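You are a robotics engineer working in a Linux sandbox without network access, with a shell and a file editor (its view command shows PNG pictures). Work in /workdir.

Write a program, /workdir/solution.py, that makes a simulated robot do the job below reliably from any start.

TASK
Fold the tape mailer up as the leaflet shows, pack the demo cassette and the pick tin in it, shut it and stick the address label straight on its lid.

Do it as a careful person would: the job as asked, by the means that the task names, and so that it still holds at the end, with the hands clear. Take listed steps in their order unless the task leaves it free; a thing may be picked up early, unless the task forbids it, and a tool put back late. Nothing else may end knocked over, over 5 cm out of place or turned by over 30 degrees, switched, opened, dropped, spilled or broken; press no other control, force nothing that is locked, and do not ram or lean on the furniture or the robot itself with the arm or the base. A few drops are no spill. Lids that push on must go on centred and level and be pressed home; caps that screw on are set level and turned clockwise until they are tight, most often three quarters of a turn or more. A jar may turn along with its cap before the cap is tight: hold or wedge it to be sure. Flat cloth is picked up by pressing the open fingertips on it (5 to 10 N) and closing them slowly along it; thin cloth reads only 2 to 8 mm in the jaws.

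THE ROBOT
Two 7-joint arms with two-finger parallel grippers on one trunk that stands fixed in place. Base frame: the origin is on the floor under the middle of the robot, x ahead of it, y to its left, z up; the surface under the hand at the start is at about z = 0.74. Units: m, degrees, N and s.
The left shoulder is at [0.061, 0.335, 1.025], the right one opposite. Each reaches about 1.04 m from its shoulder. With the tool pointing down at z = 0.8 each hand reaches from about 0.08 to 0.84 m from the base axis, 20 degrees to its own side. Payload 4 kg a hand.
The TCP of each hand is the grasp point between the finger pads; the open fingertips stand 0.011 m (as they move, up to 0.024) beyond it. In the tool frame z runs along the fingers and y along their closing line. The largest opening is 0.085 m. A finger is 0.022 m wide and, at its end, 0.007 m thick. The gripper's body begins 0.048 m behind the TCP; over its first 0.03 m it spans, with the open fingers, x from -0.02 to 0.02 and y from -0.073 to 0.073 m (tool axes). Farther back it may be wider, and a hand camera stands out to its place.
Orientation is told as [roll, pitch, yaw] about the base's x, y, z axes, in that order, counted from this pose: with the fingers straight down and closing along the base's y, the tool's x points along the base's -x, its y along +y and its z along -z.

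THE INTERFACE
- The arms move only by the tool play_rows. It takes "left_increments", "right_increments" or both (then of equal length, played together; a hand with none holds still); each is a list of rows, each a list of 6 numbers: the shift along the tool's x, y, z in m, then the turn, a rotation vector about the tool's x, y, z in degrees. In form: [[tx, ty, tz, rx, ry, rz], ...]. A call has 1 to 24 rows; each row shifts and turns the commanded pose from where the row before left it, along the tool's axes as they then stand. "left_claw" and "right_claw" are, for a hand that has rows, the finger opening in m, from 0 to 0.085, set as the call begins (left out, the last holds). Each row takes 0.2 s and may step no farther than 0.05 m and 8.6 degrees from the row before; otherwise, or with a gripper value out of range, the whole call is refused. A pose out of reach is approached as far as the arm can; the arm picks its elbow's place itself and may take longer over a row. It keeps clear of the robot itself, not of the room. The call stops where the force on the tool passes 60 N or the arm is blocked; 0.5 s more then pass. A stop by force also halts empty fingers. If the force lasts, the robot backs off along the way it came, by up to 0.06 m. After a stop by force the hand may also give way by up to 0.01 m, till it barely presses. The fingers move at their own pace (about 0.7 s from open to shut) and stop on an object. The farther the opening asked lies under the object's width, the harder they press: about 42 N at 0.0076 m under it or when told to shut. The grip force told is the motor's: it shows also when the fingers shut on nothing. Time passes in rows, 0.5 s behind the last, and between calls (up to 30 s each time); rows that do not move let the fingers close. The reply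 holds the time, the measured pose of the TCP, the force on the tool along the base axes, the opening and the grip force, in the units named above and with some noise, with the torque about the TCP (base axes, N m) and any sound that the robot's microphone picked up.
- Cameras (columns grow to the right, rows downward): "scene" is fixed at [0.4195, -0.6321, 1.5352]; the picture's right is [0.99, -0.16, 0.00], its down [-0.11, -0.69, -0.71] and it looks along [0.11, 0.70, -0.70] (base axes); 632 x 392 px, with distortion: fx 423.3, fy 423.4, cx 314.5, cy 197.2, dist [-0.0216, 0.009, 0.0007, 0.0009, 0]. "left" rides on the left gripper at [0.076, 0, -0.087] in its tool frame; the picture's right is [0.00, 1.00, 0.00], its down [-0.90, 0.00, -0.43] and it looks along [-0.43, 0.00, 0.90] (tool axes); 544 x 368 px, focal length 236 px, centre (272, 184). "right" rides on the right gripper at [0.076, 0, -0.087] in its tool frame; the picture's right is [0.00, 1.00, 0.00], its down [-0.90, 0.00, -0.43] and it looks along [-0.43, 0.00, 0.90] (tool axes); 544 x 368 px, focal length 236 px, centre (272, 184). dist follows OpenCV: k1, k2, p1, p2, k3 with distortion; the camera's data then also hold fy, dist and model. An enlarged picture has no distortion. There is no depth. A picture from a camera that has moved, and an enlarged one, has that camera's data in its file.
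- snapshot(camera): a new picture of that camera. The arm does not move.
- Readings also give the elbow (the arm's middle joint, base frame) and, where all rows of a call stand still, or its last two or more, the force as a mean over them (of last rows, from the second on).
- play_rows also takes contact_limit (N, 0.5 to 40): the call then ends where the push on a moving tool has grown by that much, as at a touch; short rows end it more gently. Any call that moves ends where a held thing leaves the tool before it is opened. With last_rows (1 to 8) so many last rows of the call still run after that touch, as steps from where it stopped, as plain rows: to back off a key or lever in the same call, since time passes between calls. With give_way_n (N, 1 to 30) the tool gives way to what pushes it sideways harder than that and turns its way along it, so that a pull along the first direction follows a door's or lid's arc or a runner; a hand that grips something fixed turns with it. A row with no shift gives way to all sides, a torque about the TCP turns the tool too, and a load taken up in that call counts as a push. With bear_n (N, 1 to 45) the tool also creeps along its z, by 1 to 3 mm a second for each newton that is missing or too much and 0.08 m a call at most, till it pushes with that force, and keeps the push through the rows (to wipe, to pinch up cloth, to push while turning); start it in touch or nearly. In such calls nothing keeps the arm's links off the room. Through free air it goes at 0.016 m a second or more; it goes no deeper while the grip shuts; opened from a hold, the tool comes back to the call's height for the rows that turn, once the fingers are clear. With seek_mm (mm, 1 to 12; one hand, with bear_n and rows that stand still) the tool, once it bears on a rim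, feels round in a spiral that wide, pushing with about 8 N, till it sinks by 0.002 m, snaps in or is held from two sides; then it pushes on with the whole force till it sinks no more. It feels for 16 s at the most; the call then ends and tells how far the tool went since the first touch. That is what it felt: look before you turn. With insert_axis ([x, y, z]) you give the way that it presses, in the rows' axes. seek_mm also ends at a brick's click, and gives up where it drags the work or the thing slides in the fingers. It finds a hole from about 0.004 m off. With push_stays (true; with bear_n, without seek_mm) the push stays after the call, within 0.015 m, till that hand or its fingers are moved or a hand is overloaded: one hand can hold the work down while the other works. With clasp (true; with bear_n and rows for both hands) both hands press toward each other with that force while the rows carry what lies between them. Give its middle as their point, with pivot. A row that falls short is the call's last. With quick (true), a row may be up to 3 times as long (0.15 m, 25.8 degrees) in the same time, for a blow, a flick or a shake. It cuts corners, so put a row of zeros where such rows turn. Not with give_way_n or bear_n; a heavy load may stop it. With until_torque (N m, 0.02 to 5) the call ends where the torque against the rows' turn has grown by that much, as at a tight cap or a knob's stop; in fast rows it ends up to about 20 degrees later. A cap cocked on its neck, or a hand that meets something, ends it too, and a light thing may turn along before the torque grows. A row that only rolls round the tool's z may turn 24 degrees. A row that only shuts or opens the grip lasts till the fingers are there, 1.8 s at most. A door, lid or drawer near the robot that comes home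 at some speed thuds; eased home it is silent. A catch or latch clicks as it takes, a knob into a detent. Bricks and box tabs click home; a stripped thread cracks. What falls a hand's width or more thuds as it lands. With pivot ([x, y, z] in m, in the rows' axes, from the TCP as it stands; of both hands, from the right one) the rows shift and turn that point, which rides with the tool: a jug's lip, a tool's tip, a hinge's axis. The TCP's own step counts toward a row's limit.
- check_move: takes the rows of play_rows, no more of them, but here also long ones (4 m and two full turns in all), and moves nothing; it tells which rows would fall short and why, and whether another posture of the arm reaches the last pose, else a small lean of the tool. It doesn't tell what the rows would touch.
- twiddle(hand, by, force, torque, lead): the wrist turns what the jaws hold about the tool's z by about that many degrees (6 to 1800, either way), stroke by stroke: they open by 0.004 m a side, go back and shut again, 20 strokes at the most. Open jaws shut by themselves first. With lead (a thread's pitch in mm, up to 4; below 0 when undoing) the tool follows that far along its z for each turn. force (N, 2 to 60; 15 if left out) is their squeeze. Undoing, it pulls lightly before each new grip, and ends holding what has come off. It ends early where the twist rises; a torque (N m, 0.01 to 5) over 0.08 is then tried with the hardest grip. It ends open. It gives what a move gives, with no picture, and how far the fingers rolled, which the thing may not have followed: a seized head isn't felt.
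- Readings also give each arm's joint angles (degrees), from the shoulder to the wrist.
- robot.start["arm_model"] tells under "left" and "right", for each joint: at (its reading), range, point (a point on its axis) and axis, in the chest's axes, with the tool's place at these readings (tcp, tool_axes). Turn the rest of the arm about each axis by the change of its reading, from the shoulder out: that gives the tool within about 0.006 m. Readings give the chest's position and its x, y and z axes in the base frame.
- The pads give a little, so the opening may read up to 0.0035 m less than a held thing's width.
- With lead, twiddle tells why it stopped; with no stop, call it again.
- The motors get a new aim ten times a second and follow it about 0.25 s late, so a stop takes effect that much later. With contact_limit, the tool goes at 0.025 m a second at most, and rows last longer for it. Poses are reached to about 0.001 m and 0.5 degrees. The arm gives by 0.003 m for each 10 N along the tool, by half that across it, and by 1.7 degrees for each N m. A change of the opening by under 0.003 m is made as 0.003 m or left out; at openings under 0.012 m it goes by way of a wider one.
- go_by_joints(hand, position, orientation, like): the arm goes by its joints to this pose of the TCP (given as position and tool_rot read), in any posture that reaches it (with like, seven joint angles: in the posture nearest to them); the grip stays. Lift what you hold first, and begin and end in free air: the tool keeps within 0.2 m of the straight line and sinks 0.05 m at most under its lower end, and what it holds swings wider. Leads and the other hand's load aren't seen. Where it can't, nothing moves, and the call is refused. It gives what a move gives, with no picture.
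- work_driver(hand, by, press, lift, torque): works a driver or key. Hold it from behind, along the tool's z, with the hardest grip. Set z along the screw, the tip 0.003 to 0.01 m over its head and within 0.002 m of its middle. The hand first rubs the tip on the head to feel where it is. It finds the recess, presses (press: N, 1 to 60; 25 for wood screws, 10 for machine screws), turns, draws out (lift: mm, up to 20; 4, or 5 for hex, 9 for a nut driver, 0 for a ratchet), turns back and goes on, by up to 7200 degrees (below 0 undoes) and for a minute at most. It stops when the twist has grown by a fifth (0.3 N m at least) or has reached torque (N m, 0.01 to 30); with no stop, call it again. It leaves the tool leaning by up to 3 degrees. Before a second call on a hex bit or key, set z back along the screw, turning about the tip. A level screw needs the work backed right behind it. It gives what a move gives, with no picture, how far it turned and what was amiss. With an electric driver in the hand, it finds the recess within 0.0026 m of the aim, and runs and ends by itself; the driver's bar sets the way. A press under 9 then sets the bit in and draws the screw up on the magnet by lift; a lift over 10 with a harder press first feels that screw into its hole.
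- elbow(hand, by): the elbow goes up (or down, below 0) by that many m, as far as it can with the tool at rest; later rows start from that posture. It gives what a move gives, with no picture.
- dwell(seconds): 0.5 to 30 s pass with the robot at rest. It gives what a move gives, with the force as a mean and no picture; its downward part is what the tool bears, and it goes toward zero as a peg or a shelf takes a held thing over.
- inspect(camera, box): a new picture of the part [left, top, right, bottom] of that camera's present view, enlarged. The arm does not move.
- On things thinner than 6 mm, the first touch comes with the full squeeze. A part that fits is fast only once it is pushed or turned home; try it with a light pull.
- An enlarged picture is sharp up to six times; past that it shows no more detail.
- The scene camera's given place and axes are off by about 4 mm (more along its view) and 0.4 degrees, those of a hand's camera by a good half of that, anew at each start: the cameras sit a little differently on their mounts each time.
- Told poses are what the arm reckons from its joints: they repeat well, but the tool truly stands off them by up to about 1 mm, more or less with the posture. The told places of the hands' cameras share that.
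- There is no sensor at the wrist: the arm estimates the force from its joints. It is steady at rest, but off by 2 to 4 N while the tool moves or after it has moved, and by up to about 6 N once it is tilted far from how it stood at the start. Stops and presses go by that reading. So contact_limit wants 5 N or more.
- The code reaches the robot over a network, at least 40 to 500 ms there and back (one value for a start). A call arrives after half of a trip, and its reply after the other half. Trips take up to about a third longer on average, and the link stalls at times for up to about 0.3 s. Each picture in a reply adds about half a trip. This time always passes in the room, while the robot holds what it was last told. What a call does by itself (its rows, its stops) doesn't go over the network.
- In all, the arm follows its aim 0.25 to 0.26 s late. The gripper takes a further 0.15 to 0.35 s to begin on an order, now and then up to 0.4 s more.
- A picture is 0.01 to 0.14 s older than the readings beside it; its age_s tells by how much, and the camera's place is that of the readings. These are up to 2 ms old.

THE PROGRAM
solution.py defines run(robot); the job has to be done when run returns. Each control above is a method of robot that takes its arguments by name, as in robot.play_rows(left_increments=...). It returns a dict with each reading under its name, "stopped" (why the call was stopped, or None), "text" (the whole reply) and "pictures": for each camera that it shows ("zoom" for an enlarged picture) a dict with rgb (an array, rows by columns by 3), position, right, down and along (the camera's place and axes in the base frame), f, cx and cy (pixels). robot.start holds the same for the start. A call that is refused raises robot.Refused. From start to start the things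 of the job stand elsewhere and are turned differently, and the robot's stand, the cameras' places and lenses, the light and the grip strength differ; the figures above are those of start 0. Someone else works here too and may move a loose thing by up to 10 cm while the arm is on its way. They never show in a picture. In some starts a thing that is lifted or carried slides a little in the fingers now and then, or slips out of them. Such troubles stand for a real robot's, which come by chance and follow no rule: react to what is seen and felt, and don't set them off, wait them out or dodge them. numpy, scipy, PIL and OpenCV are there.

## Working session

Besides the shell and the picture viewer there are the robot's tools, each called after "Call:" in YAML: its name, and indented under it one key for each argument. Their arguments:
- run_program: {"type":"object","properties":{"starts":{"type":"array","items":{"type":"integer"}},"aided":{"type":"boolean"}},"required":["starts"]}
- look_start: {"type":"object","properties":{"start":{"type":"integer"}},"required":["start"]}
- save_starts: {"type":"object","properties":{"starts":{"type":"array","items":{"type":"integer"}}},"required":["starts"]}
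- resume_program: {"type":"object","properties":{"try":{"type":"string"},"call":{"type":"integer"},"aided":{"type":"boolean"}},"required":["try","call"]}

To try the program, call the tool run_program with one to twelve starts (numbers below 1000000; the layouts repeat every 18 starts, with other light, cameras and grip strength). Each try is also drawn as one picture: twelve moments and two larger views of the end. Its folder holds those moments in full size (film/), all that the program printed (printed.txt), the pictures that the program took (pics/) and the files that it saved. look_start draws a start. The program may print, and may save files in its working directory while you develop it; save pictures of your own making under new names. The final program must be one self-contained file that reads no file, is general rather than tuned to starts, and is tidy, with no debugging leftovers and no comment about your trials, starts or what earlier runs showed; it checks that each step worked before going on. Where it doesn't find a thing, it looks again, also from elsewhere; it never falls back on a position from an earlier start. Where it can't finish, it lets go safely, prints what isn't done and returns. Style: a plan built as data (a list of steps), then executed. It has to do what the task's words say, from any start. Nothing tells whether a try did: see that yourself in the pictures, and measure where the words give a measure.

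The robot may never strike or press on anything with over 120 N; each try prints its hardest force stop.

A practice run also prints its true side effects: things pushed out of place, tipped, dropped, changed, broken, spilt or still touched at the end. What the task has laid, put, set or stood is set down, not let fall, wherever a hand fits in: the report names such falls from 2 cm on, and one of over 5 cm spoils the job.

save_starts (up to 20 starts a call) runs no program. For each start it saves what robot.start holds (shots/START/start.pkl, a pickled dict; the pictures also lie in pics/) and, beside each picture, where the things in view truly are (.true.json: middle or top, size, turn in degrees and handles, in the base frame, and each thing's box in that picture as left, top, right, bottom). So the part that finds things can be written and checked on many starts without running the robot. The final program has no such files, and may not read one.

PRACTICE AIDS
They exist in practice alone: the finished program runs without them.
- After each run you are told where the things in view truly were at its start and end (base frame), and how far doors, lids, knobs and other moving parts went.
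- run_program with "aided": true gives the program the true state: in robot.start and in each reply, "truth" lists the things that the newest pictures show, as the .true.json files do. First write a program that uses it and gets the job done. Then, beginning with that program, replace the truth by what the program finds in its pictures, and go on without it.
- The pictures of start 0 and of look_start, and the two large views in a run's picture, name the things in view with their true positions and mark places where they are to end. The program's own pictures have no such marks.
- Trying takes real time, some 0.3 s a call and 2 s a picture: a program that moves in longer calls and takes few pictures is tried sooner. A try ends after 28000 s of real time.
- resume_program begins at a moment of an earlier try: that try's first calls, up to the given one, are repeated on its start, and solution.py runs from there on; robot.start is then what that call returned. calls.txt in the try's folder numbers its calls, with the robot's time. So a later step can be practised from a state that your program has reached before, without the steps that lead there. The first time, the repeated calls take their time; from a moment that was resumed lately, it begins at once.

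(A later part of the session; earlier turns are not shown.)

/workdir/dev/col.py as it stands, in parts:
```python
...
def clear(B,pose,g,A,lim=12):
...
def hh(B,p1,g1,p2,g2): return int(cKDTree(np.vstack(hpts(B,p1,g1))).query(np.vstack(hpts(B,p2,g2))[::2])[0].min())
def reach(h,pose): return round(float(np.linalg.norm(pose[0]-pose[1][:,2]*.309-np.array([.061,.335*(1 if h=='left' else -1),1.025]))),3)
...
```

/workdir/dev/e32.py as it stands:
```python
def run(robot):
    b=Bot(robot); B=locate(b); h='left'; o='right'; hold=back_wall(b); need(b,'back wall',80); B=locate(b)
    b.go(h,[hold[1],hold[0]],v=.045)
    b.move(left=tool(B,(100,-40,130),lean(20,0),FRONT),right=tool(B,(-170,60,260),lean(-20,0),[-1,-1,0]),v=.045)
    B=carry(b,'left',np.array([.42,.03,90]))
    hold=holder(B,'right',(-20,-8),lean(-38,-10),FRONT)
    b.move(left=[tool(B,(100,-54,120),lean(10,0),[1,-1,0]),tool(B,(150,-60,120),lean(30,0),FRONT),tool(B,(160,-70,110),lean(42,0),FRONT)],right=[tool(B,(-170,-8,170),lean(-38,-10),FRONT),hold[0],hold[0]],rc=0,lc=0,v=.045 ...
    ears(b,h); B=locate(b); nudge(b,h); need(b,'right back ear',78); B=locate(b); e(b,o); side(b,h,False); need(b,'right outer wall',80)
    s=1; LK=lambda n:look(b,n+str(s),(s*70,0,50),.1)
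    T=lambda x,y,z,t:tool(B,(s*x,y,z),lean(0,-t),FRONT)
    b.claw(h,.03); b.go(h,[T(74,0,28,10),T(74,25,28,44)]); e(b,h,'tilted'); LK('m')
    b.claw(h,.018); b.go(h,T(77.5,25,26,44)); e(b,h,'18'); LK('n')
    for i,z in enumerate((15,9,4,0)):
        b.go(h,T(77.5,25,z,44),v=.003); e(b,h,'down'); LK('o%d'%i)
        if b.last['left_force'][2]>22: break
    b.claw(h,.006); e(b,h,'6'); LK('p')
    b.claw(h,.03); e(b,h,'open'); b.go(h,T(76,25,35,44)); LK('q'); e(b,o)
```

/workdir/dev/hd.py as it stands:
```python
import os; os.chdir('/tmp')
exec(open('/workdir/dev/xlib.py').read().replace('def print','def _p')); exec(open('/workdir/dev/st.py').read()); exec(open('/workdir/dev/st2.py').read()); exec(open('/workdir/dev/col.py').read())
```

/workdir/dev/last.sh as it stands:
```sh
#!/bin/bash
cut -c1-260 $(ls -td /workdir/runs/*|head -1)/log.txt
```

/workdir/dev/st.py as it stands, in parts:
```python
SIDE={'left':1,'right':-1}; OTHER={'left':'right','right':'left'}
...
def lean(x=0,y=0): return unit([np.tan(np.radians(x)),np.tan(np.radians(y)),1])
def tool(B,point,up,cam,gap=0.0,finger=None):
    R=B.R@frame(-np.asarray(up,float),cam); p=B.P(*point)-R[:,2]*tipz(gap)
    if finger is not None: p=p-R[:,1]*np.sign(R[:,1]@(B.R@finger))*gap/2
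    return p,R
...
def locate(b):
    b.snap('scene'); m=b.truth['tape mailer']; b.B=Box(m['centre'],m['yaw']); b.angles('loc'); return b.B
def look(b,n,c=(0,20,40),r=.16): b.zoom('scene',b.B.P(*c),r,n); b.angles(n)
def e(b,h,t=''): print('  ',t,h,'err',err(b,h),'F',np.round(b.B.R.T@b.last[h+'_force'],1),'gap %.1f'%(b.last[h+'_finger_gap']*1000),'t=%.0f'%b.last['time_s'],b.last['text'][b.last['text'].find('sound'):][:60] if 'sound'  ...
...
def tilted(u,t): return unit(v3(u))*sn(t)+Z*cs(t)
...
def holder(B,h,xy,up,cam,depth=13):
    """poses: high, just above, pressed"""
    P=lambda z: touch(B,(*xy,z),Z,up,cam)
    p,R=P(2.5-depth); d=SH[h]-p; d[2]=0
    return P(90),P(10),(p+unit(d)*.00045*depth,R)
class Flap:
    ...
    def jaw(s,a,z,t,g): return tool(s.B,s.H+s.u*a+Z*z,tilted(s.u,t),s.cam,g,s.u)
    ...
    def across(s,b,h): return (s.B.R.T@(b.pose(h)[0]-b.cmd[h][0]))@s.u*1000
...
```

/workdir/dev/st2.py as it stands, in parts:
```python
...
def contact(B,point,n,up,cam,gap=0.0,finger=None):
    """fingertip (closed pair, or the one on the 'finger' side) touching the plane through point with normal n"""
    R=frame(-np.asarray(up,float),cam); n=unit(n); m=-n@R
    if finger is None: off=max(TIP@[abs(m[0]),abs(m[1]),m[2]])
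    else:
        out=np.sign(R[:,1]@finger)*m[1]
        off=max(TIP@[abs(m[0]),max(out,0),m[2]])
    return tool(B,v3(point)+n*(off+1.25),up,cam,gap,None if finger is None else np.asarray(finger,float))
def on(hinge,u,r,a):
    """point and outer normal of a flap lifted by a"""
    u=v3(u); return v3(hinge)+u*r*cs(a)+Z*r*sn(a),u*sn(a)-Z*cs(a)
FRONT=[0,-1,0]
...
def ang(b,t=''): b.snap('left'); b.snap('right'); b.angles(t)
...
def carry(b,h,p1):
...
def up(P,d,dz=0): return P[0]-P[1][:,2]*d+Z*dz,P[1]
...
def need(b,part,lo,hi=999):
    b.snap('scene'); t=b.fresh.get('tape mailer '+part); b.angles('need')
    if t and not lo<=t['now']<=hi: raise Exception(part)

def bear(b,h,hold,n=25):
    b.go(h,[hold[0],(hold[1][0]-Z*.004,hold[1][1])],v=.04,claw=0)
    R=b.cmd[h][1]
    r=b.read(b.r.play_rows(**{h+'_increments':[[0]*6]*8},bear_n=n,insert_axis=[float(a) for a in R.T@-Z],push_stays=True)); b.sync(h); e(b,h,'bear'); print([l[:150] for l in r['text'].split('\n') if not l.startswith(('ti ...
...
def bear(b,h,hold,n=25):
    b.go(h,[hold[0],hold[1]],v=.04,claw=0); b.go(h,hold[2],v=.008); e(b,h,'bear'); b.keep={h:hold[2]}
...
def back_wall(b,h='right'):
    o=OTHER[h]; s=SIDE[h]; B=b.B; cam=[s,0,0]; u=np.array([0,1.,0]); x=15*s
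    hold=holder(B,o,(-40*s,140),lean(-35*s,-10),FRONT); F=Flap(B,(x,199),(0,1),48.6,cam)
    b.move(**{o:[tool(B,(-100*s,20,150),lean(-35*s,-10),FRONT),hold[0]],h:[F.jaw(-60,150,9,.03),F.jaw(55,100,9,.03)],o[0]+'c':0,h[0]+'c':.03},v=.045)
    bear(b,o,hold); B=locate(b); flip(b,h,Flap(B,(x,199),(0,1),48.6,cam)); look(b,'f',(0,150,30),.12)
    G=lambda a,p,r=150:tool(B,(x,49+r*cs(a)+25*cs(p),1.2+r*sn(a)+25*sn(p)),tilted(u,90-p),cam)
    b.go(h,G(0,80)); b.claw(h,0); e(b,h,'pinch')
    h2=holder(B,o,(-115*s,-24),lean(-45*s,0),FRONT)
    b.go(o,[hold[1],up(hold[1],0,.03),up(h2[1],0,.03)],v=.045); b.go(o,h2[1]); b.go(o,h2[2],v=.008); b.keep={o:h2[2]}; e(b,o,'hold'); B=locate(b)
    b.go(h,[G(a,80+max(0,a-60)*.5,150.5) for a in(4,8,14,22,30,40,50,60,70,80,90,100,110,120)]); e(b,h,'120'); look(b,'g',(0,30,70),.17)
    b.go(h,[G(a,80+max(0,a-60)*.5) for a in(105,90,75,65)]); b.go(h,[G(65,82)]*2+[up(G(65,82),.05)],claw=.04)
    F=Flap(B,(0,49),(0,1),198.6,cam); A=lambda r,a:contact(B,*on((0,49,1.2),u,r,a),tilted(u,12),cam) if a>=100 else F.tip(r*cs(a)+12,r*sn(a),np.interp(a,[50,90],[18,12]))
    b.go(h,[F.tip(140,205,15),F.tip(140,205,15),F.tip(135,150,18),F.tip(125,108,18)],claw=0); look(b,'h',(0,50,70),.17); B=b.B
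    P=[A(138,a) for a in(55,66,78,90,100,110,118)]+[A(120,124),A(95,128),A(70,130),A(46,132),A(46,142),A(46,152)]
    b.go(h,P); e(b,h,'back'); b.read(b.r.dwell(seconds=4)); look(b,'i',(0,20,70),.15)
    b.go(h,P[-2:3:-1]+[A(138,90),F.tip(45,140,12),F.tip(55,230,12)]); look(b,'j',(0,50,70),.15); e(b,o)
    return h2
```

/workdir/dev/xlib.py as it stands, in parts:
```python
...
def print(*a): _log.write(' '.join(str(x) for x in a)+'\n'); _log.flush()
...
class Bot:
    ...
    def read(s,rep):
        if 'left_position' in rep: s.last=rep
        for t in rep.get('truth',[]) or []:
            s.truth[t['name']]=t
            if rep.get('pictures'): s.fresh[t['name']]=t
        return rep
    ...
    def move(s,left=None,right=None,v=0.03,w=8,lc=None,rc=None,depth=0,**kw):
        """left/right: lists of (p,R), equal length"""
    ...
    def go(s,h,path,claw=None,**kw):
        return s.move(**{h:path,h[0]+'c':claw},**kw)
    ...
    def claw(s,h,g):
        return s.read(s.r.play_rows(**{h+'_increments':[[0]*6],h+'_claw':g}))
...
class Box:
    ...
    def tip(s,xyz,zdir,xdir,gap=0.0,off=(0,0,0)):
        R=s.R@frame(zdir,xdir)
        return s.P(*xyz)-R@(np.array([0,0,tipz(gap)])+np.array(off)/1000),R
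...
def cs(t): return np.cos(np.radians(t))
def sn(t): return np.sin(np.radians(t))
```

```bash
cd /workdir/dev
cat >> st2.py <<'E'
def back_wall(b,h='right'):
    o=OTHER[h]; s=SIDE[h]; B=b.B; cam=[s,0,0]; u=np.array([0,1.,0]); x=-10*s
    hb=holder(B,o,(-15*s,15),lean(-35*s,-10),FRONT)
    F=Flap(B,(x,49),(0,1),198.6,cam)
    b.move(**{o:[tool(B,(-100*s,0,150),lean(-35*s,-10),FRONT),hb[0]],h:[F.jaw(130,150,8,.04),F.jaw(205,60,8,.04)],o[0]+'c':0,h[0]+'c':.04},v=.045)
    bear(b,o,hb); B=locate(b); F=Flap(B,(x,49),(0,1),198.6,cam); L=F.L; t=8; g=.04
    b.go(h,F.jaw(L+7,9,t,g),v=.04); b.go(h,F.jaw(L+7,-1,t,g),v=.006); e(b,h,'down'); b.go(h,F.jaw(L-4,-1,t,g),v=.004); e(b,h,'in')
    shift=float(np.clip(F.across(b,h)-3,-3,3))
    b.go(h,[F.jaw(shift+L*cs(a)-np.interp(a,[0,10,30],[4,4,5]),2.3+L*sn(a)-3,t,g) for a in(1,2,4,7,10,14,18,24,30,36,42)]); e(b,h,'lifted'); look(b,'f',(0,120,60),.17)
    b.go(h,[F.jaw(L*cs(42)+25,L*sn(42),t,g),F.jaw(215,L*sn(42)+10,t,g),F.jaw(215,L*sn(42)+25,t,g)]); need(b,'back wall',10)
    hold=holder(B,o,(-115*s,-24),lean(-45*s,0),FRONT)
    b.move(**{o:[hb[1],up(hb[1],0,.03),up(hold[1],0,.03),hold[1]],h:[F.tip(215,160,12)]*4,h[0]+'c':0},v=.045); b.go(o,hold[2],v=.008); b.keep={o:hold[2]}
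    A=lambda r,a:contact(B,*on((x,49,1.2),u,r,a),tilted(u,12),cam) if a>=100 else F.tip(r*cs(a)+7,r*sn(a),np.interp(a,[40,90],[22,12]))
    P=[A(183,a) for a in [4,12,20,*range(30,120,10)]]+[A(170,120),A(150,126),A(125,130),A(100,132),A(70,133),A(46,135),A(46,143),A(46,151)]
    b.go(h,[F.tip(218,90,18),F.tip(218,14,22)]+P); e(b,h,'back'); b.read(b.r.dwell(seconds=4)); look(b,'i',(0,20,70),.15)
    b.go(h,P[-2:8:-1]+[A(183,80),A(186,68),F.tip(95,190,12),F.tip(100,230,12)]); look(b,'j',(0,50,70),.15); e(b,o)
    return hold
E
python3 - <<'E'
s=open('e32.py').read()
s=s.replace("B=locate(b); h='left'; o='right'; hold=back_wall(b)","B=carry(b,'left',np.array([.562,.038,90])); h='left'; o='right'; b.go(h,[tool(B,(100,-54,130),lean(10,0),[1,-1,0])]); hold=back_wall(b)")
open('e33.py','w').write(s)
E
./mk.sh e33.py; cat mk.sh; grep -n "" ../runs/040_start9/log.txt | head -30 | cut -c1-200
```

```text
#!/bin/bash
cat /workdir/dev/xlib.py /workdir/dev/st.py /workdir/dev/st2.py $1 > /workdir/solution.py
1:loc front=74 [0.529, 0.039, 0.742] 90.0
2:press 156 147.0 [5.4, -0.6, 7.7]
3:press 156.0 148.25 [4.9, -0.6, 7.2]
4:press 154.375 148.25 [3.6, -0.2, 7.1]
5:press 152.75 148.0 [4.1, -0.3, 5.6]
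6:a front=145 -frontear=-19 +frontear=-19 [0.528, 0.039, 0.741] 90.0
7:loc front=86 -frontear=-7 +frontear=-7 [0.527, 0.038, 0.742] 90.0
8:   hold left err [-2.3 -2.9  9.8] F [-0.2  1.5 17.5] gap 0.0 t=75 
9:   down right err [-0.  -0.3  0.1] F [-0.6 -0.2  0.8] gap 40.0 t=75 
10:   in right err [0.4 3.  0.9] F [0.6 5.7 0. ] gap 41.2 t=77 
11:   lifted right err [-0.4 -0.7  1.2] F [-1.7  0.3 -1.4] gap 40.0 t=80 
12:need front=86 -frontear=-7 +frontear=-7 [0.528, 0.039, 0.741] 91.0
```

Call:
resume_program:
  try: "040_start9"
  call: 40
  aided: true

```text
start 9: the program crashed; ended at 95 s after 19 calls; force stops 0; side effects: post box is still touched; picture: runs/045_start9/film.png
truly, at the start (base frame, m): tape mailer middle [0.494, 0.085, 0.741], turned 153.0 degrees; demo cassette middle [0.575, 0.369, 0.786], turned 9.0 degrees; tape mailer inside top [0.492, 0.082, 0.743], turned 153.0 degrees; pick tin middle [0.587, 0.3, 0.76], turned 9.0 degrees; address label middle [0.46, -0.27, 0.816], turned -75.0 degrees; order board middle [0.58, 0.339, 0.751], turned 9.0 degrees; tape mailer right front ear middle [0.438, 0.198, 0.741], turned to -0.0 degrees (shut 90.0, open 0.0); tape mailer front wall middle [0.529, 0.153, 0.741], turned to 0.0 degrees (shut 90.0, open 0.0); tape mailer lid middle [0.426, -0.05, 0.741], turned to -0.0 degrees (shut 90.0, open 0.0); tape mailer left lid wing middle [0.507, -0.091, 0.741], turned to 0.0 degrees (shut 90.0, open 0.0); tape mailer tuck flap middle [0.393, -0.113, 0.741], turned to -0.0 degrees (shut 90.0, open 0.0); tape mailer left front ear middle [0.618, 0.107, 0.741], turned to -0.0 degrees (shut 90.0, open 0.0); label feeder middle [0.513, -0.256, 0.777], turned -75.0 degrees; tape mailer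 back wall middle [0.46, 0.017, 0.741], turned to -0.0 degrees (shut 90.0, open 0.0); tape mailer right outer wall middle [0.395, 0.136, 0.741], turned to -0.0 degrees (shut 90.0, open 0.0); tape mailer left back ear middle [0.55, -0.027, 0.741], turned to 0.0 degrees (shut 90.0, open 0.0)
truly, at the end (base frame, m): tape mailer middle [0.564, 0.038, 0.741], turned 90.0 degrees; demo cassette middle [0.575, 0.369, 0.786], turned 9.0 degrees; tape mailer inside top [0.56, 0.038, 0.743], turned 90.0 degrees; pick tin middle [0.587, 0.3, 0.76], turned 9.0 degrees; address label middle [0.46, -0.27, 0.816], turned -75.0 degrees; tape mailer front wall middle [0.615, 0.039, 0.769], turned to 86.2 degrees (shut 90.0, open 0.0); tape mailer back wall middle [0.488, 0.038, 0.741], turned to 0.0 degrees (shut 90.0, open 0.0); tape mailer right outer wall middle [0.564, 0.149, 0.742], turned to 0.1 degrees (shut 90.0, open 0.0); tape mailer right front ear middle [0.618, 0.139, 0.767], turned to -7.2 degrees (shut 90.0, open 0.0); tape mailer right back ear middle [0.489, 0.139, 0.742], turned to 0.1 degrees (shut 90.0, open 0.0); tape mailer right wall top middle [0.564, 0.18, 0.742], turned to 0.0 degrees (shut 90.0, open 0.0); tape mailer lid middle [0.413, 0.038, 0.744], turned to 3.2 degrees (shut 90.0, open 0.0); tape mailer left outer wall middle [0.564, -0.073, 0.742], turned to 0.1 degrees (shut 90.0, open 0.0); tape mailer right inner wall middle [0.564, 0.21, 0.742], turned to 0.0 degrees (shut 90.0, open 0.0); tape mailer left front ear middle [0.618, -0.062, 0.767], turned to -7.2 degrees (shut 90.0, open 0.0); tape mailer left back ear middle [0.489, -0.063, 0.742], turned to 0.2 degrees (shut 90.0, open 0.0)
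truly, parts that move: tape mailer right front ear turns from 90 (shut) to 0 (open) degrees: -0 at the start, -7.2 to -0 on the way, -7.2 at the end; tape mailer front wall turns from 90 (shut) to 0 (open) degrees: 0 at the start, 0 to 90.1 on the way, 86.2 at the end; tape mailer lid turns from 90 (shut) to 0 (open) degrees: -0 at the start, -0 to 3.2 on the way, 3.2 at the end; tape mailer left lid wing turns from 90 (shut) to 0 (open) degrees: 0 at the start, 0 to 0.2 on the way, 0.2 at the end; tape mailer tuck flap turns from 90 (shut) to 0 (open) degrees: -0 at the start, -0 to -0 on the way, -0 at the end; tape mailer left front ear turns from 90 (shut) to 0 (open) degrees: -0 at the start, -7.2 to -0 on the way, -7.2 at the end; tape mailer back wall turns from 90 (shut) to 0 (open) degrees: -0 at the start, -0 to 0.4 on the way, 0 at the end; tape mailer right outer wall turns from 90 (shut) to 0 (open) degrees: -0 at the start, -0 to 0.1 on the way, 0.1 at the end
Traceback (most recent call last):
  File "solution.py", line 375, in run
    b=Bot(robot); B=carry(b,'left',np.array([.562,.038,90])); h='left'; o='right'; b.go(h,[tool(B,(100,-54,130),lean(10,0),[1,-1,0])]); hold=back_wall(b); need(b,'back wall',80); B=locate(b)
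                                                                                                                                             ~~~~~~~~~^^^
  File "solution.py", line 366, in back_wall
    b.go(h,[F.jaw(L*cs(42)+25,L*sn(42),t,g),F.jaw(215,L*sn(42)+10,t,g),F.jaw(215,L*sn(42)+25,t,g)]); need(b,'back wall',10)
                                                                                                     ~~~~^^^^^^^^^^^^^^^^^^
  File "solution.py", line 292, in need
    if t and not lo<=t['now']<=hi: raise Exception(part)
                                   ^^^^^^^^^^^^^^^^^^^^^
Exception: back wall
```

```bash
cd /workdir/dev; ./last.sh
```

```text
loc front=86 -frontear=-7 +frontear=-7 [0.527, 0.038, 0.742] 90.0
   pinch left err [-0.4 -0.2  0.3] F [-0.5 -0.4  0.1] gap 2.8 t=72 
loc front=86 -frontear=-7 +frontear=-7 [0.564, 0.038, 0.742] 90.0
   bear left err [-1.3 -3.6  9.9] F [ 0.  -0.3 15.4] gap 0.0 t=86 
loc front=86 +frontear=-7 [0.564, 0.038, 0.741] 90.0
   down right err [ 0.5 -1.6  2.3] F [-1.8  0.7  6.7] gap 40.0 t=88 
   in right err [1.5 2.3 2.2] F [-1.2  6.   5.1] gap 41.2 t=90 
   lifted right err [ 0.6 -0.4  0.7] F [-0.8  0.5 -0.3] gap 40.0 t=93 
f front=86 -frontear=-7 lid=3 +frontear=-7 [0.564, 0.038, 0.741] 90.0
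need front=86 -frontear=-7 lid=3 +frontear=-7 [0.564, 0.038, 0.741] 90.0
```

```bash
cd /workdir/dev; python3 - <<'E'
s=open('st2.py').read()
i=s.rindex("def back_wall(b,h='right'):"); s=s[:i]
s=s.replace("look(b,'f',(0,150,30),.12)","look(b,'f',(0,150,30),.12)")
open('st2.py','w').write(s)
s=open('e33.py').read()
open('e34.py','w').write(s.replace("B=carry(b,'left',np.array([.562,.038,90])); h='left'; o='right'; b.go(h,[tool(B,(100,-54,130),lean(10,0),[1,-1,0])]);","B=locate(b); h='left'; o='right';"))
E
./mk.sh e34.py; sed -n 40,56p ../runs/045_start9/calls.txt
```

```text
40 67.8 s snapshot
41 68.2 s snapshot
42 70.1 s play_rows
43 72.0 s play_rows
44 73.5 s play_rows
45 74.8 s play_rows
46 76.2 s play_rows
47 76.4 s snapshot
48 78.4 s play_rows
49 83.1 s play_rows
50 84.4 s play_rows
51 85.8 s play_rows
52 86.0 s snapshot
53 87.2 s play_rows
54 88.3 s play_rows
55 89.6 s play_rows
56 92.6 s play_rows
```

Call:
resume_program:
  try: "045_start9"
  call: 48
  aided: true

```text
start 9: the program crashed; ended at 106 s after 18 calls; force stops 0; side effects: post box right side is still touched; picture: runs/046_start9/film.png
truly, at the start (base frame, m): tape mailer middle [0.494, 0.085, 0.741], turned 153.0 degrees; demo cassette middle [0.575, 0.369, 0.786], turned 9.0 degrees; tape mailer inside top [0.492, 0.082, 0.743], turned 153.0 degrees; pick tin middle [0.587, 0.3, 0.76], turned 9.0 degrees; address label middle [0.46, -0.27, 0.816], turned -75.0 degrees; order board middle [0.58, 0.339, 0.751], turned 9.0 degrees; tape mailer right front ear middle [0.438, 0.198, 0.741], turned to -0.0 degrees (shut 90.0, open 0.0); tape mailer front wall middle [0.529, 0.153, 0.741], turned to 0.0 degrees (shut 90.0, open 0.0); tape mailer lid middle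 [0.426, -0.05, 0.741], turned to -0.0 degrees (shut 90.0, open 0.0); tape mailer left lid wing middle [0.507, -0.091, 0.741], turned to 0.0 degrees (shut 90.0, open 0.0); tape mailer tuck flap middle [0.393, -0.113, 0.741], turned to -0.0 degrees (shut 90.0, open 0.0); tape mailer left front ear middle [0.618, 0.107, 0.741], turned to -0.0 degrees (shut 90.0, open 0.0); label feeder middle [0.513, -0.256, 0.777], turned -75.0 degrees; tape mailer back wall middle [0.46, 0.017, 0.741], turned to -0.0 degrees (shut 90.0, open 0.0); tape mailer right outer wall middle [0.395, 0.136, 0.741], turned to -0.0 degrees (shut 90.0, open 0.0); tape mailer left back ear middle [0.55, -0.027, 0.741], turned to 0.0 degrees (shut 90.0, open 0.0)
truly, at the end (base frame, m): tape mailer middle [0.564, 0.04, 0.742], turned 91.0 degrees; demo cassette middle [0.575, 0.369, 0.786], turned 9.0 degrees; tape mailer inside top [0.56, 0.04, 0.743], turned 91.0 degrees; pick tin middle [0.587, 0.3, 0.76], turned 9.0 degrees; tape mailer right wall top middle [0.563, 0.182, 0.741], turned to 0.8 degrees (shut 90.0, open 0.0); tape mailer right outer wall middle [0.563, 0.151, 0.741], turned to -0.1 degrees (shut 90.0, open 0.0); tape mailer right front ear middle [0.617, 0.141, 0.767], turned to -7.2 degrees (shut 90.0, open 0.0); tape mailer right inner wall middle [0.563, 0.212, 0.742], turned to 0.0 degrees (shut 90.0, open 0.0); tape mailer right back ear middle [0.488, 0.14, 0.742], turned to 0.3 degrees (shut 90.0, open 0.0); tape mailer front wall middle [0.615, 0.04, 0.769], turned to 86.2 degrees (shut 90.0, open 0.0); tape mailer back wall middle [0.488, 0.039, 0.742], turned to 0.1 degrees (shut 90.0, open 0.0); order board middle [0.58, 0.339, 0.751], turned 9.0 degrees; tape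 mailer right lid wing middle [0.412, 0.13, 0.742], turned to 0.4 degrees (shut 90.0, open 0.0); tape mailer left front ear middle [0.619, -0.06, 0.767], turned to -7.2 degrees (shut 90.0, open 0.0); tape mailer left outer wall middle [0.565, -0.071, 0.742], turned to 0.1 degrees (shut 90.0, open 0.0); tape mailer lid middle [0.413, 0.039, 0.742], turned to -0.0 degrees (shut 90.0, open 0.0)
truly, parts that move: tape mailer right front ear turns from 90 (shut) to 0 (open) degrees: -0 at the start, -7.2 to -0 on the way, -7.2 at the end; tape mailer front wall turns from 90 (shut) to 0 (open) degrees: 0 at the start, 0 to 90.1 on the way, 86.2 at the end; tape mailer lid turns from 90 (shut) to 0 (open) degrees: -0 at the start, -0 to 0.1 on the way, -0 at the end; tape mailer left lid wing turns from 90 (shut) to 0 (open) degrees: 0 at the start, 0 to 0.2 on the way, 0.2 at the end; tape mailer tuck flap turns from 90 (shut) to 0 (open) degrees: -0 at the start, -0 to 4.1 on the way, 4.1 at the end; tape mailer left front ear turns from 90 (shut) to 0 (open) degrees: -0 at the start, -7.2 to -0 on the way, -7.2 at the end; tape mailer back wall turns from 90 (shut) to 0 (open) degrees: -0 at the start, -0 to 0.4 on the way, 0.1 at the end; tape mailer right outer wall turns from 90 (shut) to 0 (open) degrees: -0 at the start, -0.1 to 0.1 on the way, -0.1 at the end
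Traceback (most recent call last):
  File "solution.py", line 358, in run
    b=Bot(robot); B=locate(b); h='left'; o='right'; hold=back_wall(b); need(b,'back wall',80); B=locate(b)
                                                         ~~~~~~~~~^^^
  File "solution.py", line 349, in back_wall
    b.go(h,[G(a,80+max(0,a-60)*.5,150.5) for a in(4,8,14,22,30,40,50,60,70,80,90,100,110,120)]); e(b,h,'120'); look(b,'g',(0,30,70),.17)
    ~~~~^^^^^^^^^^^^^^^^^^^^^^^^^^^^^^^^^^^^^^^^^^^^^^^^^^^^^^^^^^^^^^^^^^^^^^^^^^^^^^^^^^^^^^^
  File "solution.py", line 74, in go
    return s.move(**{h:path,h[0]+'c':claw},**kw)
           ~~~~~~^^^^^^^^^^^^^^^^^^^^^^^^^^^^^^^
  File "solution.py", line 61, in move
    if 'out of reach' in rep['text']: s.st('SHORT',q=1); raise Exception('short')
                                                         ^^^^^^^^^^^^^^^^^^^^^^^^
Exception: short
```

```bash
cd /workdir/dev; ./last.sh
```

```text
loc front=86 -frontear=-7 +frontear=-7 [0.564, 0.038, 0.742] 90.0
   bear left err [-2.8 -2.2  9.8] F [ 0.1 -0.3 24.6] gap 0.0 t=86 
loc front=86 [0.564, 0.038, 0.742] 90.0
   in right err [1.3 3.3 2.2] F [-1.2  6.4  5.5] gap 31.2 t=90 
f front=86 tuckflap=4 [0.565, 0.039, 0.742] 91.0
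   pinch right err [ 0.6 -0.1  1.2] F [-1.1  0.6 -0.7] gap 0.0 t=96 
   hold left err [-1.5 -1.6 11.5] F [ 0.1  1.8 20.7] gap 0.0 t=100 
loc front=86 +frontear=-7 tuckflap=4 [0.564, 0.04, 0.742] 91.0
TEXT right hand out of reach, approached as far as the arm can: row 19 (row 19: joint 6 at its end (1 is at the shoulder); short by 0.009 m and 1.0 degrees)
SHORT t=106/114 | l [112.7 -22.1   5.8] F[-2.0, 0.2, 20.9] g0.0 q[-31, 69, -44, 88, -7, 38, 14] | r [-15.6 -14.7 164.5] F[0.5, -0.9, -0.6] g0.0 q[32, 72, 42, 6, -48, 118, -120]
```

```bash
cd /workdir/dev
cat >> st2.py <<'E'
def flip(b,h,F,g=.03,t=10,i=7):
    L=F.L
    b.go(h,[F.jaw(L+7,60,t,g),F.jaw(L+7,9,t,g)],claw=g,v=.045)
    b.go(h,F.jaw(L+7,-.5,t,g),v=.006); b.go(h,F.jaw(L-5,-.5,t,g),v=.004); e(b,h,'in')
    shift=float(np.clip(F.across(b,h)-3.4,-3,3))
    J=lambda q,i,dz=1:F.jaw(shift+L*cs(q)-i,L*sn(q)-dz,t,g)
    b.go(h,[J(q,i) for q in(2,6,10,15,22)]+[J(30,i-1),J(38,i-1),J(45,5),J(52,5,2),J(60,4,5),J(70,3,10),J(80,1,21)])
def back_wall(b,h='right'):
    o=OTHER[h]; s=SIDE[h]; B=b.B; cam=[s,0,0]; u=np.array([0,1.,0]); x=0
    hold=holder(B,o,(-8*s,135),lean(-35*s,-10),FRONT); F=Flap(B,(x,199),(0,1),48.6,cam)
    b.move(**{o:[tool(B,(-100*s,20,150),lean(-35*s,-10),FRONT),hold[0]],h:[F.jaw(-60,150,9,.03),F.jaw(55,100,9,.03)],o[0]+'c':0,h[0]+'c':.03},v=.045)
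    bear(b,o,hold); B=locate(b); flip(b,h,Flap(B,(x,199),(0,1),48.6,cam)); look(b,'f',(0,150,30),.12)
    G=lambda a,p,r=150:tool(B,(x,49+r*cs(a)+25*cs(p),1.2+r*sn(a)+25*sn(p)),tilted(u,90-p),cam)
    b.go(h,G(0,80)); b.claw(h,0); e(b,h,'pinch')
    if b.last[h+'_finger_gap']<.001: raise Exception('no tuck')
    h2=holder(B,o,(-115*s,-24),lean(-45*s,0),FRONT)
    b.go(o,[hold[1],up(hold[1],0,.03),up(h2[1],0,.03)],v=.045); b.go(o,h2[1]); b.go(o,h2[2],v=.008); b.keep={o:h2[2]}; e(b,o,'hold'); B=locate(b)
    b.go(h,[G(a,80+max(0,a-60)*.3,150.5) for a in(4,8,14,22,30,40,50,60,70,80,90)]); e(b,h,'90'); look(b,'g',(0,30,70),.17)
    b.go(h,[G(a,80+max(0,a-60)*.3) for a in(75,60)]); b.go(h,[G(60,82)]*2+[up(G(60,82),.05)],claw=.04)
    F=Flap(B,(0,49),(0,1),198.6,cam); A=lambda r,a:contact(B,*on((0,49,1.2),u,r,a),tilted(u,12),cam) if a>=100 else F.tip(r*cs(a)+12,r*sn(a),np.interp(a,[50,90],[18,12]))
    b.go(h,[F.tip(170,205,15),F.tip(170,205,15),F.tip(160,150,18),F.tip(135,98,18)],claw=0); look(b,'h',(0,50,70),.17); B=b.B
    P=[A(138,a) for a in(50,64,78,90,100,110,118)]+[A(120,124),A(95,128),A(70,130),A(46,132),A(46,142),A(46,152)]
    b.go(h,P); e(b,h,'back'); b.read(b.r.dwell(seconds=4)); look(b,'i',(0,20,70),.15)
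    b.go(h,P[-2:3:-1]+[A(138,90),F.tip(45,140,12),F.tip(55,230,12)]); look(b,'j',(0,50,70),.15); e(b,o)
    return h2
E
./mk.sh e34.py; cat > c3.py <<'E'
exec(open('/workdir/dev/hd.py').read())
B=Box((.564,.038),90); F=Flap(B,(0,199),(0,1),48.6,[-1,0,0])
hold=holder(B,'left',(8,135),lean(35,-10),FRONT)
print([hh(B,F.jaw(48.6*cs(q)-5,48.6*sn(q)-d,10,.03),.03,hold[2],0) for q,d in((0,0),(45,1),(80,21))])
E
python3 c3.py
```

```text
[30, 25, 1]
```

Call:
resume_program:
  try: "045_start9"
  call: 48
  aided: true

```text
start 9: the program crashed; ended at 97 s after 13 calls; force stops 0; side effects: post box lid is still touched; post box flap is still touched; picture: runs/047_start9/film.png
truly, at the start (base frame, m): tape mailer middle [0.494, 0.085, 0.741], turned 153.0 degrees; demo cassette middle [0.575, 0.369, 0.786], turned 9.0 degrees; tape mailer inside top [0.492, 0.082, 0.743], turned 153.0 degrees; pick tin middle [0.587, 0.3, 0.76], turned 9.0 degrees; address label middle [0.46, -0.27, 0.816], turned -75.0 degrees; order board middle [0.58, 0.339, 0.751], turned 9.0 degrees; tape mailer right front ear middle [0.438, 0.198, 0.741], turned to -0.0 degrees (shut 90.0, open 0.0); tape mailer front wall middle [0.529, 0.153, 0.741], turned to 0.0 degrees (shut 90.0, open 0.0); tape mailer lid middle [0.426, -0.05, 0.741], turned to -0.0 degrees (shut 90.0, open 0.0); tape mailer left lid wing middle [0.507, -0.091, 0.741], turned to 0.0 degrees (shut 90.0, open 0.0); tape mailer tuck flap middle [0.393, -0.113, 0.741], turned to -0.0 degrees (shut 90.0, open 0.0); tape mailer left front ear middle [0.618, 0.107, 0.741], turned to -0.0 degrees (shut 90.0, open 0.0); label feeder middle [0.513, -0.256, 0.777], turned -75.0 degrees; tape mailer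 back wall middle [0.46, 0.017, 0.741], turned to -0.0 degrees (shut 90.0, open 0.0); tape mailer right outer wall middle [0.395, 0.136, 0.741], turned to -0.0 degrees (shut 90.0, open 0.0); tape mailer left back ear middle [0.55, -0.027, 0.741], turned to 0.0 degrees (shut 90.0, open 0.0)
truly, at the end (base frame, m): tape mailer middle [0.578, 0.042, 0.742], turned 90.0 degrees; demo cassette middle [0.575, 0.369, 0.786], turned 9.0 degrees; tape mailer inside top [0.574, 0.042, 0.743], turned 90.0 degrees; pick tin middle [0.587, 0.3, 0.76], turned 9.0 degrees; address label middle [0.46, -0.27, 0.816], turned -75.0 degrees; tape mailer lid middle [0.426, 0.041, 0.741], turned to -0.0 degrees (shut 90.0, open 0.0); tape mailer tuck flap middle [0.361, 0.04, 0.757], turned to 41.0 degrees (shut 90.0, open 0.0); tape mailer back wall middle [0.501, 0.041, 0.741], turned to 0.0 degrees (shut 90.0, open 0.0); tape mailer right lid wing middle [0.425, 0.132, 0.741], turned to 0.3 degrees (shut 90.0, open 0.0); tape mailer right back ear middle [0.502, 0.142, 0.742], turned to 0.2 degrees (shut 90.0, open 0.0); tape mailer left lid wing middle [0.427, -0.051, 0.741], turned to 0.2 degrees (shut 90.0, open 0.0); tape mailer left back ear middle [0.504, -0.06, 0.742], turned to 0.2 degrees (shut 90.0, open 0.0); tape mailer right outer wall middle [0.577, 0.153, 0.742], turned to 0.1 degrees (shut 90.0, open 0.0); tape mailer right wall top middle [0.577, 0.184, 0.742], turned to 0.0 degrees (shut 90.0, open 0.0); tape mailer front wall middle [0.629, 0.042, 0.769], turned to 86.1 degrees (shut 90.0, open 0.0); tape mailer left outer wall middle [0.579, -0.069, 0.742], turned to 0.1 degrees (shut 90.0, open 0.0)
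truly, parts that move: tape mailer right front ear turns from 90 (shut) to 0 (open) degrees: -0 at the start, -7.2 to -0 on the way, -7.2 at the end; tape mailer front wall turns from 90 (shut) to 0 (open) degrees: 0 at the start, 0 to 86.2 on the way, 86.1 at the end; tape mailer lid turns from 90 (shut) to 0 (open) degrees: -0 at the start, -0 to 0.1 on the way, -0 at the end; tape mailer left lid wing turns from 90 (shut) to 0 (open) degrees: 0 at the start, 0 to 0.2 on the way, 0.2 at the end; tape mailer tuck flap turns from 90 (shut) to 0 (open) degrees: -0 at the start, -0 to 42.2 on the way, 41 at the end; tape mailer left front ear turns from 90 (shut) to 0 (open) degrees: -0 at the start, -7.2 to -0 on the way, -7.2 at the end; tape mailer back wall turns from 90 (shut) to 0 (open) degrees: -0 at the start, -0 to 0.4 on the way, 0 at the end; tape mailer right outer wall turns from 90 (shut) to 0 (open) degrees: -0 at the start, -0 to 0.1 on the way, 0.1 at the end
Traceback (most recent call last):
  File "solution.py", line 383, in run
    b=Bot(robot); B=locate(b); h='left'; o='right'; hold=back_wall(b); need(b,'back wall',80); B=locate(b)
                                                         ~~~~~~~~~^^^
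  File "solution.py", line 371, in back_wall
    if b.last[h+'_finger_gap']<.001: raise Exception('no tuck')
                                     ^^^^^^^^^^^^^^^^^^^^^^^^^^
Exception: no tuck
```

```bash
cd /workdir/dev; ./last.sh
```

```text
loc front=86 -frontear=-7 +frontear=-7 [0.564, 0.038, 0.742] 90.0
   bear left err [-3.  -3.   9.9] F [ 1.5  0.6 24. ] gap 0.0 t=86 
loc front=86 [0.564, 0.038, 0.742] 90.0
   in right err [1.  3.4 2.3] F [-1.2  5.5  5.6] gap 31.2 t=90 
f front=86 tuckflap=42 [0.572, 0.041, 0.742] 90.0
   pinch right err [ 2.2 15.9  6.7] F [-2.9 26.5 20. ] gap 0.8 t=97 
```

```bash
cd /workdir/dev; sed -i 's/hold=holder(B,o,(-8\*s,135),lean(-35\*s,-10),FRONT); F=Flap(B,(x,199)/hold=holder(B,o,(-8*s,120),lean(-30*s,-25),FRONT); F=Flap(B,(x,199)/' st2.py; ./mk.sh e34.py; cat > c3.py <<'E'
exec(open('/workdir/dev/hd.py').read())
B=Box((.564,.038),90); F=Flap(B,(0,199),(0,1),48.6,[-1,0,0]); u=np.array([0,1.,0]); cam=[-1,0,0]; x=0
hold=holder(B,'left',(8,120),lean(30,-25),FRONT)
print([hh(B,F.jaw(48.6*cs(q)-5,48.6*sn(q)-d,10,.03),.03,hold[2],0) for q,d in((0,0),(45,1),(80,21))], clear(B,hold[1],0,dict(front=86),30), clear(B,hold[0],0,dict(front=86),30),reach('left',hold[0]))
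G=lambda a,p,r=150:tool(B,(x,49+r*cs(a)+25*cs(p),1.2+r*sn(a)+25*sn(p)),tilted(u,90-p),cam)
h2=holder(B,'left',(115,-24),lean(45,0),FRONT)
print([hh(B,G(0,80),0,q,0) for q in (hold[2],hold[1],up(hold[1],0,.03),up(h2[1],0,.03),h2[1])],[clear(B,q,0,dict(front=86),15) for q in (up(hold[1],0,.03),up(h2[1],0,.03),h2[1])])
print([(hh(B,G(a,80+max(0,a-60)*.3),0,h2[2],0),reach('right',G(a,80+max(0,a-60)*.3)),clear(B,h2[1],0,dict(front=86,back=a))) for a in(40,70,90)])
A=lambda r,a:contact(B,*on((0,49,1.2),u,r,a),tilted(u,12),cam)
for r,a in[(138,100),(138,118),(120,124),(95,128),(70,130),(46,132),(46,146)]: print(r,a,reach('right',A(r,a)),hh(B,A(r,a),0,h2[2],0),clear(B,A(r,a),0,dict(front=86,back=a,lid=5,tuck=45)),clear(B,h2[1],0,dict(front=86,back=a,lid=5,tuck=45)))
E
python3 c3.py
```

```text
[60, 50, 32] {'f:back': 9, 'f:lid': 8, 'f:table': 10} {} 0.531
[46, 46, 44, 199, 199] [{}, {}, {'f:fear+': 13, 'f:out+': 8, 'f:top+': 12, 'f:table': 10}]
[(202, 0.493, {'f:out+': 8, 'f:table': 10}), (171, 0.56, {'f:out+': 8, 'f:table': 10}), (152, 0.624, {'f:out+': 8, 'f:table': 10})]
138 100 0.574 135 {'f:lid': 8, 'f:tuck': 8} {'f:out+': 8, 'f:table': 10}
138 118 0.603 128 {'f:lid': 8, 'f:tuck': 8} {'f:out+': 8, 'f:table': 10}
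120 124 0.6 126 {'f:lid': 6} {'f:out+': 8, 'f:table': 10}
95 128 0.588 120 {'f:lid': 4} {'f:out+': 8, 'f:table': 10}
70 130 0.575 108 {'f:lid': 2} {'f:out+': 8, 'f:table': 10}
46 132 0.561 100 {'f:back': 1, 'f:lid': 2} {'f:out+': 8, 'f:table': 10}
46 146 0.567 94 {'f:back': 0, 'f:lid': 2} {'f:out+': 8, 'f:wing+': 11, 'f:table': 10}
```

Call:
resume_program:
  try: "045_start9"
  call: 48
  aided: true

```text
start 9: the program crashed; ended at 97 s after 13 calls; force stops 0; side effects: post box lid is still touched; post box flap is still touched; picture: runs/048_start9/film.png
truly, at the start (base frame, m): tape mailer middle [0.494, 0.085, 0.741], turned 153.0 degrees; demo cassette middle [0.575, 0.369, 0.786], turned 9.0 degrees; tape mailer inside top [0.492, 0.082, 0.743], turned 153.0 degrees; pick tin middle [0.587, 0.3, 0.76], turned 9.0 degrees; address label middle [0.46, -0.27, 0.816], turned -75.0 degrees; order board middle [0.58, 0.339, 0.751], turned 9.0 degrees; tape mailer right front ear middle [0.438, 0.198, 0.741], turned to -0.0 degrees (shut 90.0, open 0.0); tape mailer front wall middle [0.529, 0.153, 0.741], turned to 0.0 degrees (shut 90.0, open 0.0); tape mailer lid middle [0.426, -0.05, 0.741], turned to -0.0 degrees (shut 90.0, open 0.0); tape mailer left lid wing middle [0.507, -0.091, 0.741], turned to 0.0 degrees (shut 90.0, open 0.0); tape mailer tuck flap middle [0.393, -0.113, 0.741], turned to -0.0 degrees (shut 90.0, open 0.0); tape mailer left front ear middle [0.618, 0.107, 0.741], turned to -0.0 degrees (shut 90.0, open 0.0); label feeder middle [0.513, -0.256, 0.777], turned -75.0 degrees; tape mailer back wall middle [0.46, 0.017, 0.741], turned to -0.0 degrees (shut 90.0, open 0.0); tape mailer right outer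 wall middle [0.395, 0.136, 0.741], turned to -0.0 degrees (shut 90.0, open 0.0); tape mailer left back ear middle [0.55, -0.027, 0.741], turned to 0.0 degrees (shut 90.0, open 0.0)
truly, at the end (base frame, m): tape mailer middle [0.583, 0.041, 0.742], turned 90.0 degrees; demo cassette middle [0.575, 0.369, 0.786], turned 9.0 degrees; tape mailer inside top [0.579, 0.041, 0.743], turned 90.0 degrees; pick tin middle [0.587, 0.3, 0.76], turned 9.0 degrees; address label middle [0.46, -0.27, 0.816], turned -75.0 degrees; tape mailer lid middle [0.432, 0.04, 0.741], turned to 0.1 degrees (shut 90.0, open 0.0); tape mailer tuck flap middle [0.365, 0.04, 0.756], turned to 37.0 degrees (shut 90.0, open 0.0); tape mailer back wall middle [0.506, 0.041, 0.742], turned to -0.2 degrees (shut 90.0, open 0.0); tape mailer right lid wing middle [0.431, 0.132, 0.742], turned to 0.8 degrees (shut 90.0, open 0.0); tape mailer right back ear middle [0.507, 0.142, 0.742], turned to 0.6 degrees (shut 90.0, open 0.0); tape mailer left lid wing middle [0.432, -0.051, 0.742], turned to 0.4 degrees (shut 90.0, open 0.0); tape mailer left back ear middle [0.508, -0.06, 0.742], turned to 0.5 degrees (shut 90.0, open 0.0); tape mailer right outer wall middle [0.582, 0.152, 0.742], turned to 0.0 degrees (shut 90.0, open 0.0); tape mailer front wall middle [0.634, 0.041, 0.769], turned to 85.9 degrees (shut 90.0, open 0.0); tape mailer right wall top middle [0.582, 0.183, 0.742], turned to 0.0 degrees (shut 90.0, open 0.0); tape mailer left outer wall middle [0.584, -0.07, 0.742], turned to 0.1 degrees (shut 90.0, open 0.0)
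truly, parts that move: tape mailer right front ear turns from 90 (shut) to 0 (open) degrees: -0 at the start, -7.2 to -0 on the way, -7.2 at the end; tape mailer front wall turns from 90 (shut) to 0 (open) degrees: 0 at the start, 0 to 86.2 on the way, 85.9 at the end; tape mailer lid turns from 90 (shut) to 0 (open) degrees: -0 at the start, -0 to 0.1 on the way, 0.1 at the end; tape mailer left lid wing turns from 90 (shut) to 0 (open) degrees: 0 at the start, 0 to 0.4 on the way, 0.4 at the end; tape mailer tuck flap turns from 90 (shut) to 0 (open) degrees: -0 at the start, -0.1 to 41.8 on the way, 37 at the end; tape mailer left front ear turns from 90 (shut) to 0 (open) degrees: -0 at the start, -7.2 to -0 on the way, -7.2 at the end; tape mailer back wall turns from 90 (shut) to 0 (open) degrees: -0 at the start, -0.2 to 0.4 on the way, -0.2 at the end; tape mailer right outer wall turns from 90 (shut) to 0 (open) degrees: -0 at the start, -0 to 0.1 on the way, 0 at the end
Traceback (most recent call last):
  File "solution.py", line 383, in run
    b=Bot(robot); B=locate(b); h='left'; o='right'; hold=back_wall(b); need(b,'back wall',80); B=locate(b)
                                                         ~~~~~~~~~^^^
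  File "solution.py", line 371, in back_wall
    if b.last[h+'_finger_gap']<.001: raise Exception('no tuck')
                                     ^^^^^^^^^^^^^^^^^^^^^^^^^^
Exception: no tuck
```

```bash
cd /workdir/dev; ./last.sh
```

```text
loc front=86 -frontear=-7 +frontear=-7 [0.564, 0.038, 0.742] 90.0
   bear left err [-2.2 -3.4 10. ] F [ 2.  -0.1 20.2] gap 0.0 t=87 
loc front=86 [0.564, 0.038, 0.742] 90.0
   in right err [0.8 3.3 2.3] F [-1.3  6.4  5.3] gap 31.2 t=91 
f front=86 tuckflap=42 [0.573, 0.041, 0.742] 90.0
   pinch right err [ 2.1 12.9  4.6] F [-2.8 21.9 14.5] gap 0.4 t=97 
```

```bash
cd /workdir/dev
cat >> st2.py <<'E'
def flip(b,h,F,g=.03,t=10,i=7,L=None):
    L=L or F.L; H=F.L-L
    b.go(h,[F.jaw(H+L+7,60,t,g),F.jaw(H+L+7,9,t,g)],claw=g,v=.045)
    b.go(h,F.jaw(H+L+7,-.5,t,g),v=.006); b.go(h,F.jaw(H+L-5,-.5,t,g),v=.004); e(b,h,'in')
    H+=float(np.clip(F.across(b,h)-3.4,-3,3))
    J=lambda q,i:F.jaw(H+(L-i)*cs(q),(L-i)*sn(q)+np.interp(q,[0,20],[-.5,1.5]),t,g)
    b.go(h,[J(q,i) for q in(2,6,10,15,21)]+[J(28,i-1),J(35,i-2),J(43,i-3)]); e(b,h,'43'); ang(b,'43')
    K=lambda q,d:F.jaw(H+L*cs(q)-d*sn(t),1.2+L*sn(q)-d*cs(t),t,g)
    b.go(h,[F.jaw(H+L*cs(43)+6,L*sn(43)+3,t,g),F.jaw(H+L+8,L*sn(43),t,g),F.jaw(H+L+8,4,t,g)]); ang(b,'rest')
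    b.go(h,[K(q,d) for q,d in((16,10),(26,9),(36,8),(46,8),(55,8),(64,10),(72,15),(82,24))]); e(b,h,'82')
E
./mk.sh e34.py
```

```text
(no output)
```

Call:
resume_program:
  try: "045_start9"
  call: 48
  aided: true

```text
start 9: the program crashed; ended at 101 s after 19 calls; force stops 0; side effects: post box lid is still touched; picture: runs/049_start9/film.png
truly, at the start (base frame, m): tape mailer middle [0.494, 0.085, 0.741], turned 153.0 degrees; demo cassette middle [0.575, 0.369, 0.786], turned 9.0 degrees; tape mailer inside top [0.492, 0.082, 0.743], turned 153.0 degrees; pick tin middle [0.587, 0.3, 0.76], turned 9.0 degrees; address label middle [0.46, -0.27, 0.816], turned -75.0 degrees; order board middle [0.58, 0.339, 0.751], turned 9.0 degrees; tape mailer right front ear middle [0.438, 0.198, 0.741], turned to -0.0 degrees (shut 90.0, open 0.0); tape mailer front wall middle [0.529, 0.153, 0.741], turned to 0.0 degrees (shut 90.0, open 0.0); tape mailer lid middle [0.426, -0.05, 0.741], turned to -0.0 degrees (shut 90.0, open 0.0); tape mailer left lid wing middle [0.507, -0.091, 0.741], turned to 0.0 degrees (shut 90.0, open 0.0); tape mailer tuck flap middle [0.393, -0.113, 0.741], turned to -0.0 degrees (shut 90.0, open 0.0); tape mailer left front ear middle [0.618, 0.107, 0.741], turned to -0.0 degrees (shut 90.0, open 0.0); label feeder middle [0.513, -0.256, 0.777], turned -75.0 degrees; tape mailer back wall middle [0.46, 0.017, 0.741], turned to -0.0 degrees (shut 90.0, open 0.0); tape mailer right outer wall middle [0.395, 0.136, 0.741], turned to -0.0 degrees (shut 90.0, open 0.0); tape mailer left back ear middle [0.55, -0.027, 0.741], turned to 0.0 degrees (shut 90.0, open 0.0)
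truly, at the end (base frame, m): tape mailer middle [0.565, 0.039, 0.742], turned 90.0 degrees; demo cassette middle [0.575, 0.369, 0.786], turned 9.0 degrees; tape mailer inside top [0.561, 0.039, 0.743], turned 90.0 degrees; pick tin middle [0.587, 0.3, 0.76], turned 9.0 degrees; address label middle [0.46, -0.27, 0.816], turned -75.0 degrees; tape mailer back wall middle [0.489, 0.039, 0.741], turned to -0.1 degrees (shut 90.0, open 0.0); tape mailer tuck flap middle [0.343, 0.038, 0.741], turned to -0.0 degrees (shut 90.0, open 0.0); tape mailer lid middle [0.414, 0.038, 0.741], turned to 0.1 degrees (shut 90.0, open 0.0); tape mailer right lid wing middle [0.413, 0.13, 0.742], turned to 0.6 degrees (shut 90.0, open 0.0); tape mailer right back ear middle [0.49, 0.14, 0.742], turned to 0.6 degrees (shut 90.0, open 0.0); tape mailer left lid wing middle [0.414, -0.054, 0.742], turned to 0.3 degrees (shut 90.0, open 0.0); tape mailer left back ear middle [0.491, -0.063, 0.742], turned to 0.4 degrees (shut 90.0, open 0.0); tape mailer right outer wall middle [0.565, 0.15, 0.742], turned to 0.0 degrees (shut 90.0, open 0.0); tape mailer front wall middle [0.616, 0.039, 0.769], turned to 86.1 degrees (shut 90.0, open 0.0); tape mailer right wall top middle [0.564, 0.181, 0.742], turned to 0.0 degrees (shut 90.0, open 0.0); tape mailer left outer wall middle [0.566, -0.072, 0.742], turned to 0.1 degrees (shut 90.0, open 0.0)
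truly, parts that move: tape mailer right front ear turns from 90 (shut) to 0 (open) degrees: -0 at the start, -7.2 to -0 on the way, -7.2 at the end; tape mailer front wall turns from 90 (shut) to 0 (open) degrees: 0 at the start, 0 to 86.2 on the way, 86.1 at the end; tape mailer lid turns from 90 (shut) to 0 (open) degrees: -0 at the start, -0 to 7.2 on the way, 0.1 at the end; tape mailer left lid wing turns from 90 (shut) to 0 (open) degrees: 0 at the start, 0 to 0.3 on the way, 0.3 at the end; tape mailer tuck flap turns from 90 (shut) to 0 (open) degrees: -0 at the start, -0.1 to 13.8 on the way, -0 at the end; tape mailer left front ear turns from 90 (shut) to 0 (open) degrees: -0 at the start, -7.2 to -0 on the way, -7.2 at the end; tape mailer back wall turns from 90 (shut) to 0 (open) degrees: -0 at the start, -0.1 to 0.4 on the way, -0.1 at the end; tape mailer right outer wall turns from 90 (shut) to 0 (open) degrees: -0 at the start, -0 to 0.1 on the way, 0 at the end
Traceback (most recent call last):
  File "solution.py", line 393, in run
    b=Bot(robot); B=locate(b); h='left'; o='right'; hold=back_wall(b); need(b,'back wall',80); B=locate(b)
                                                         ~~~~~~~~~^^^
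  File "solution.py", line 371, in back_wall
    if b.last[h+'_finger_gap']<.001: raise Exception('no tuck')
                                     ^^^^^^^^^^^^^^^^^^^^^^^^^^
Exception: no tuck
```

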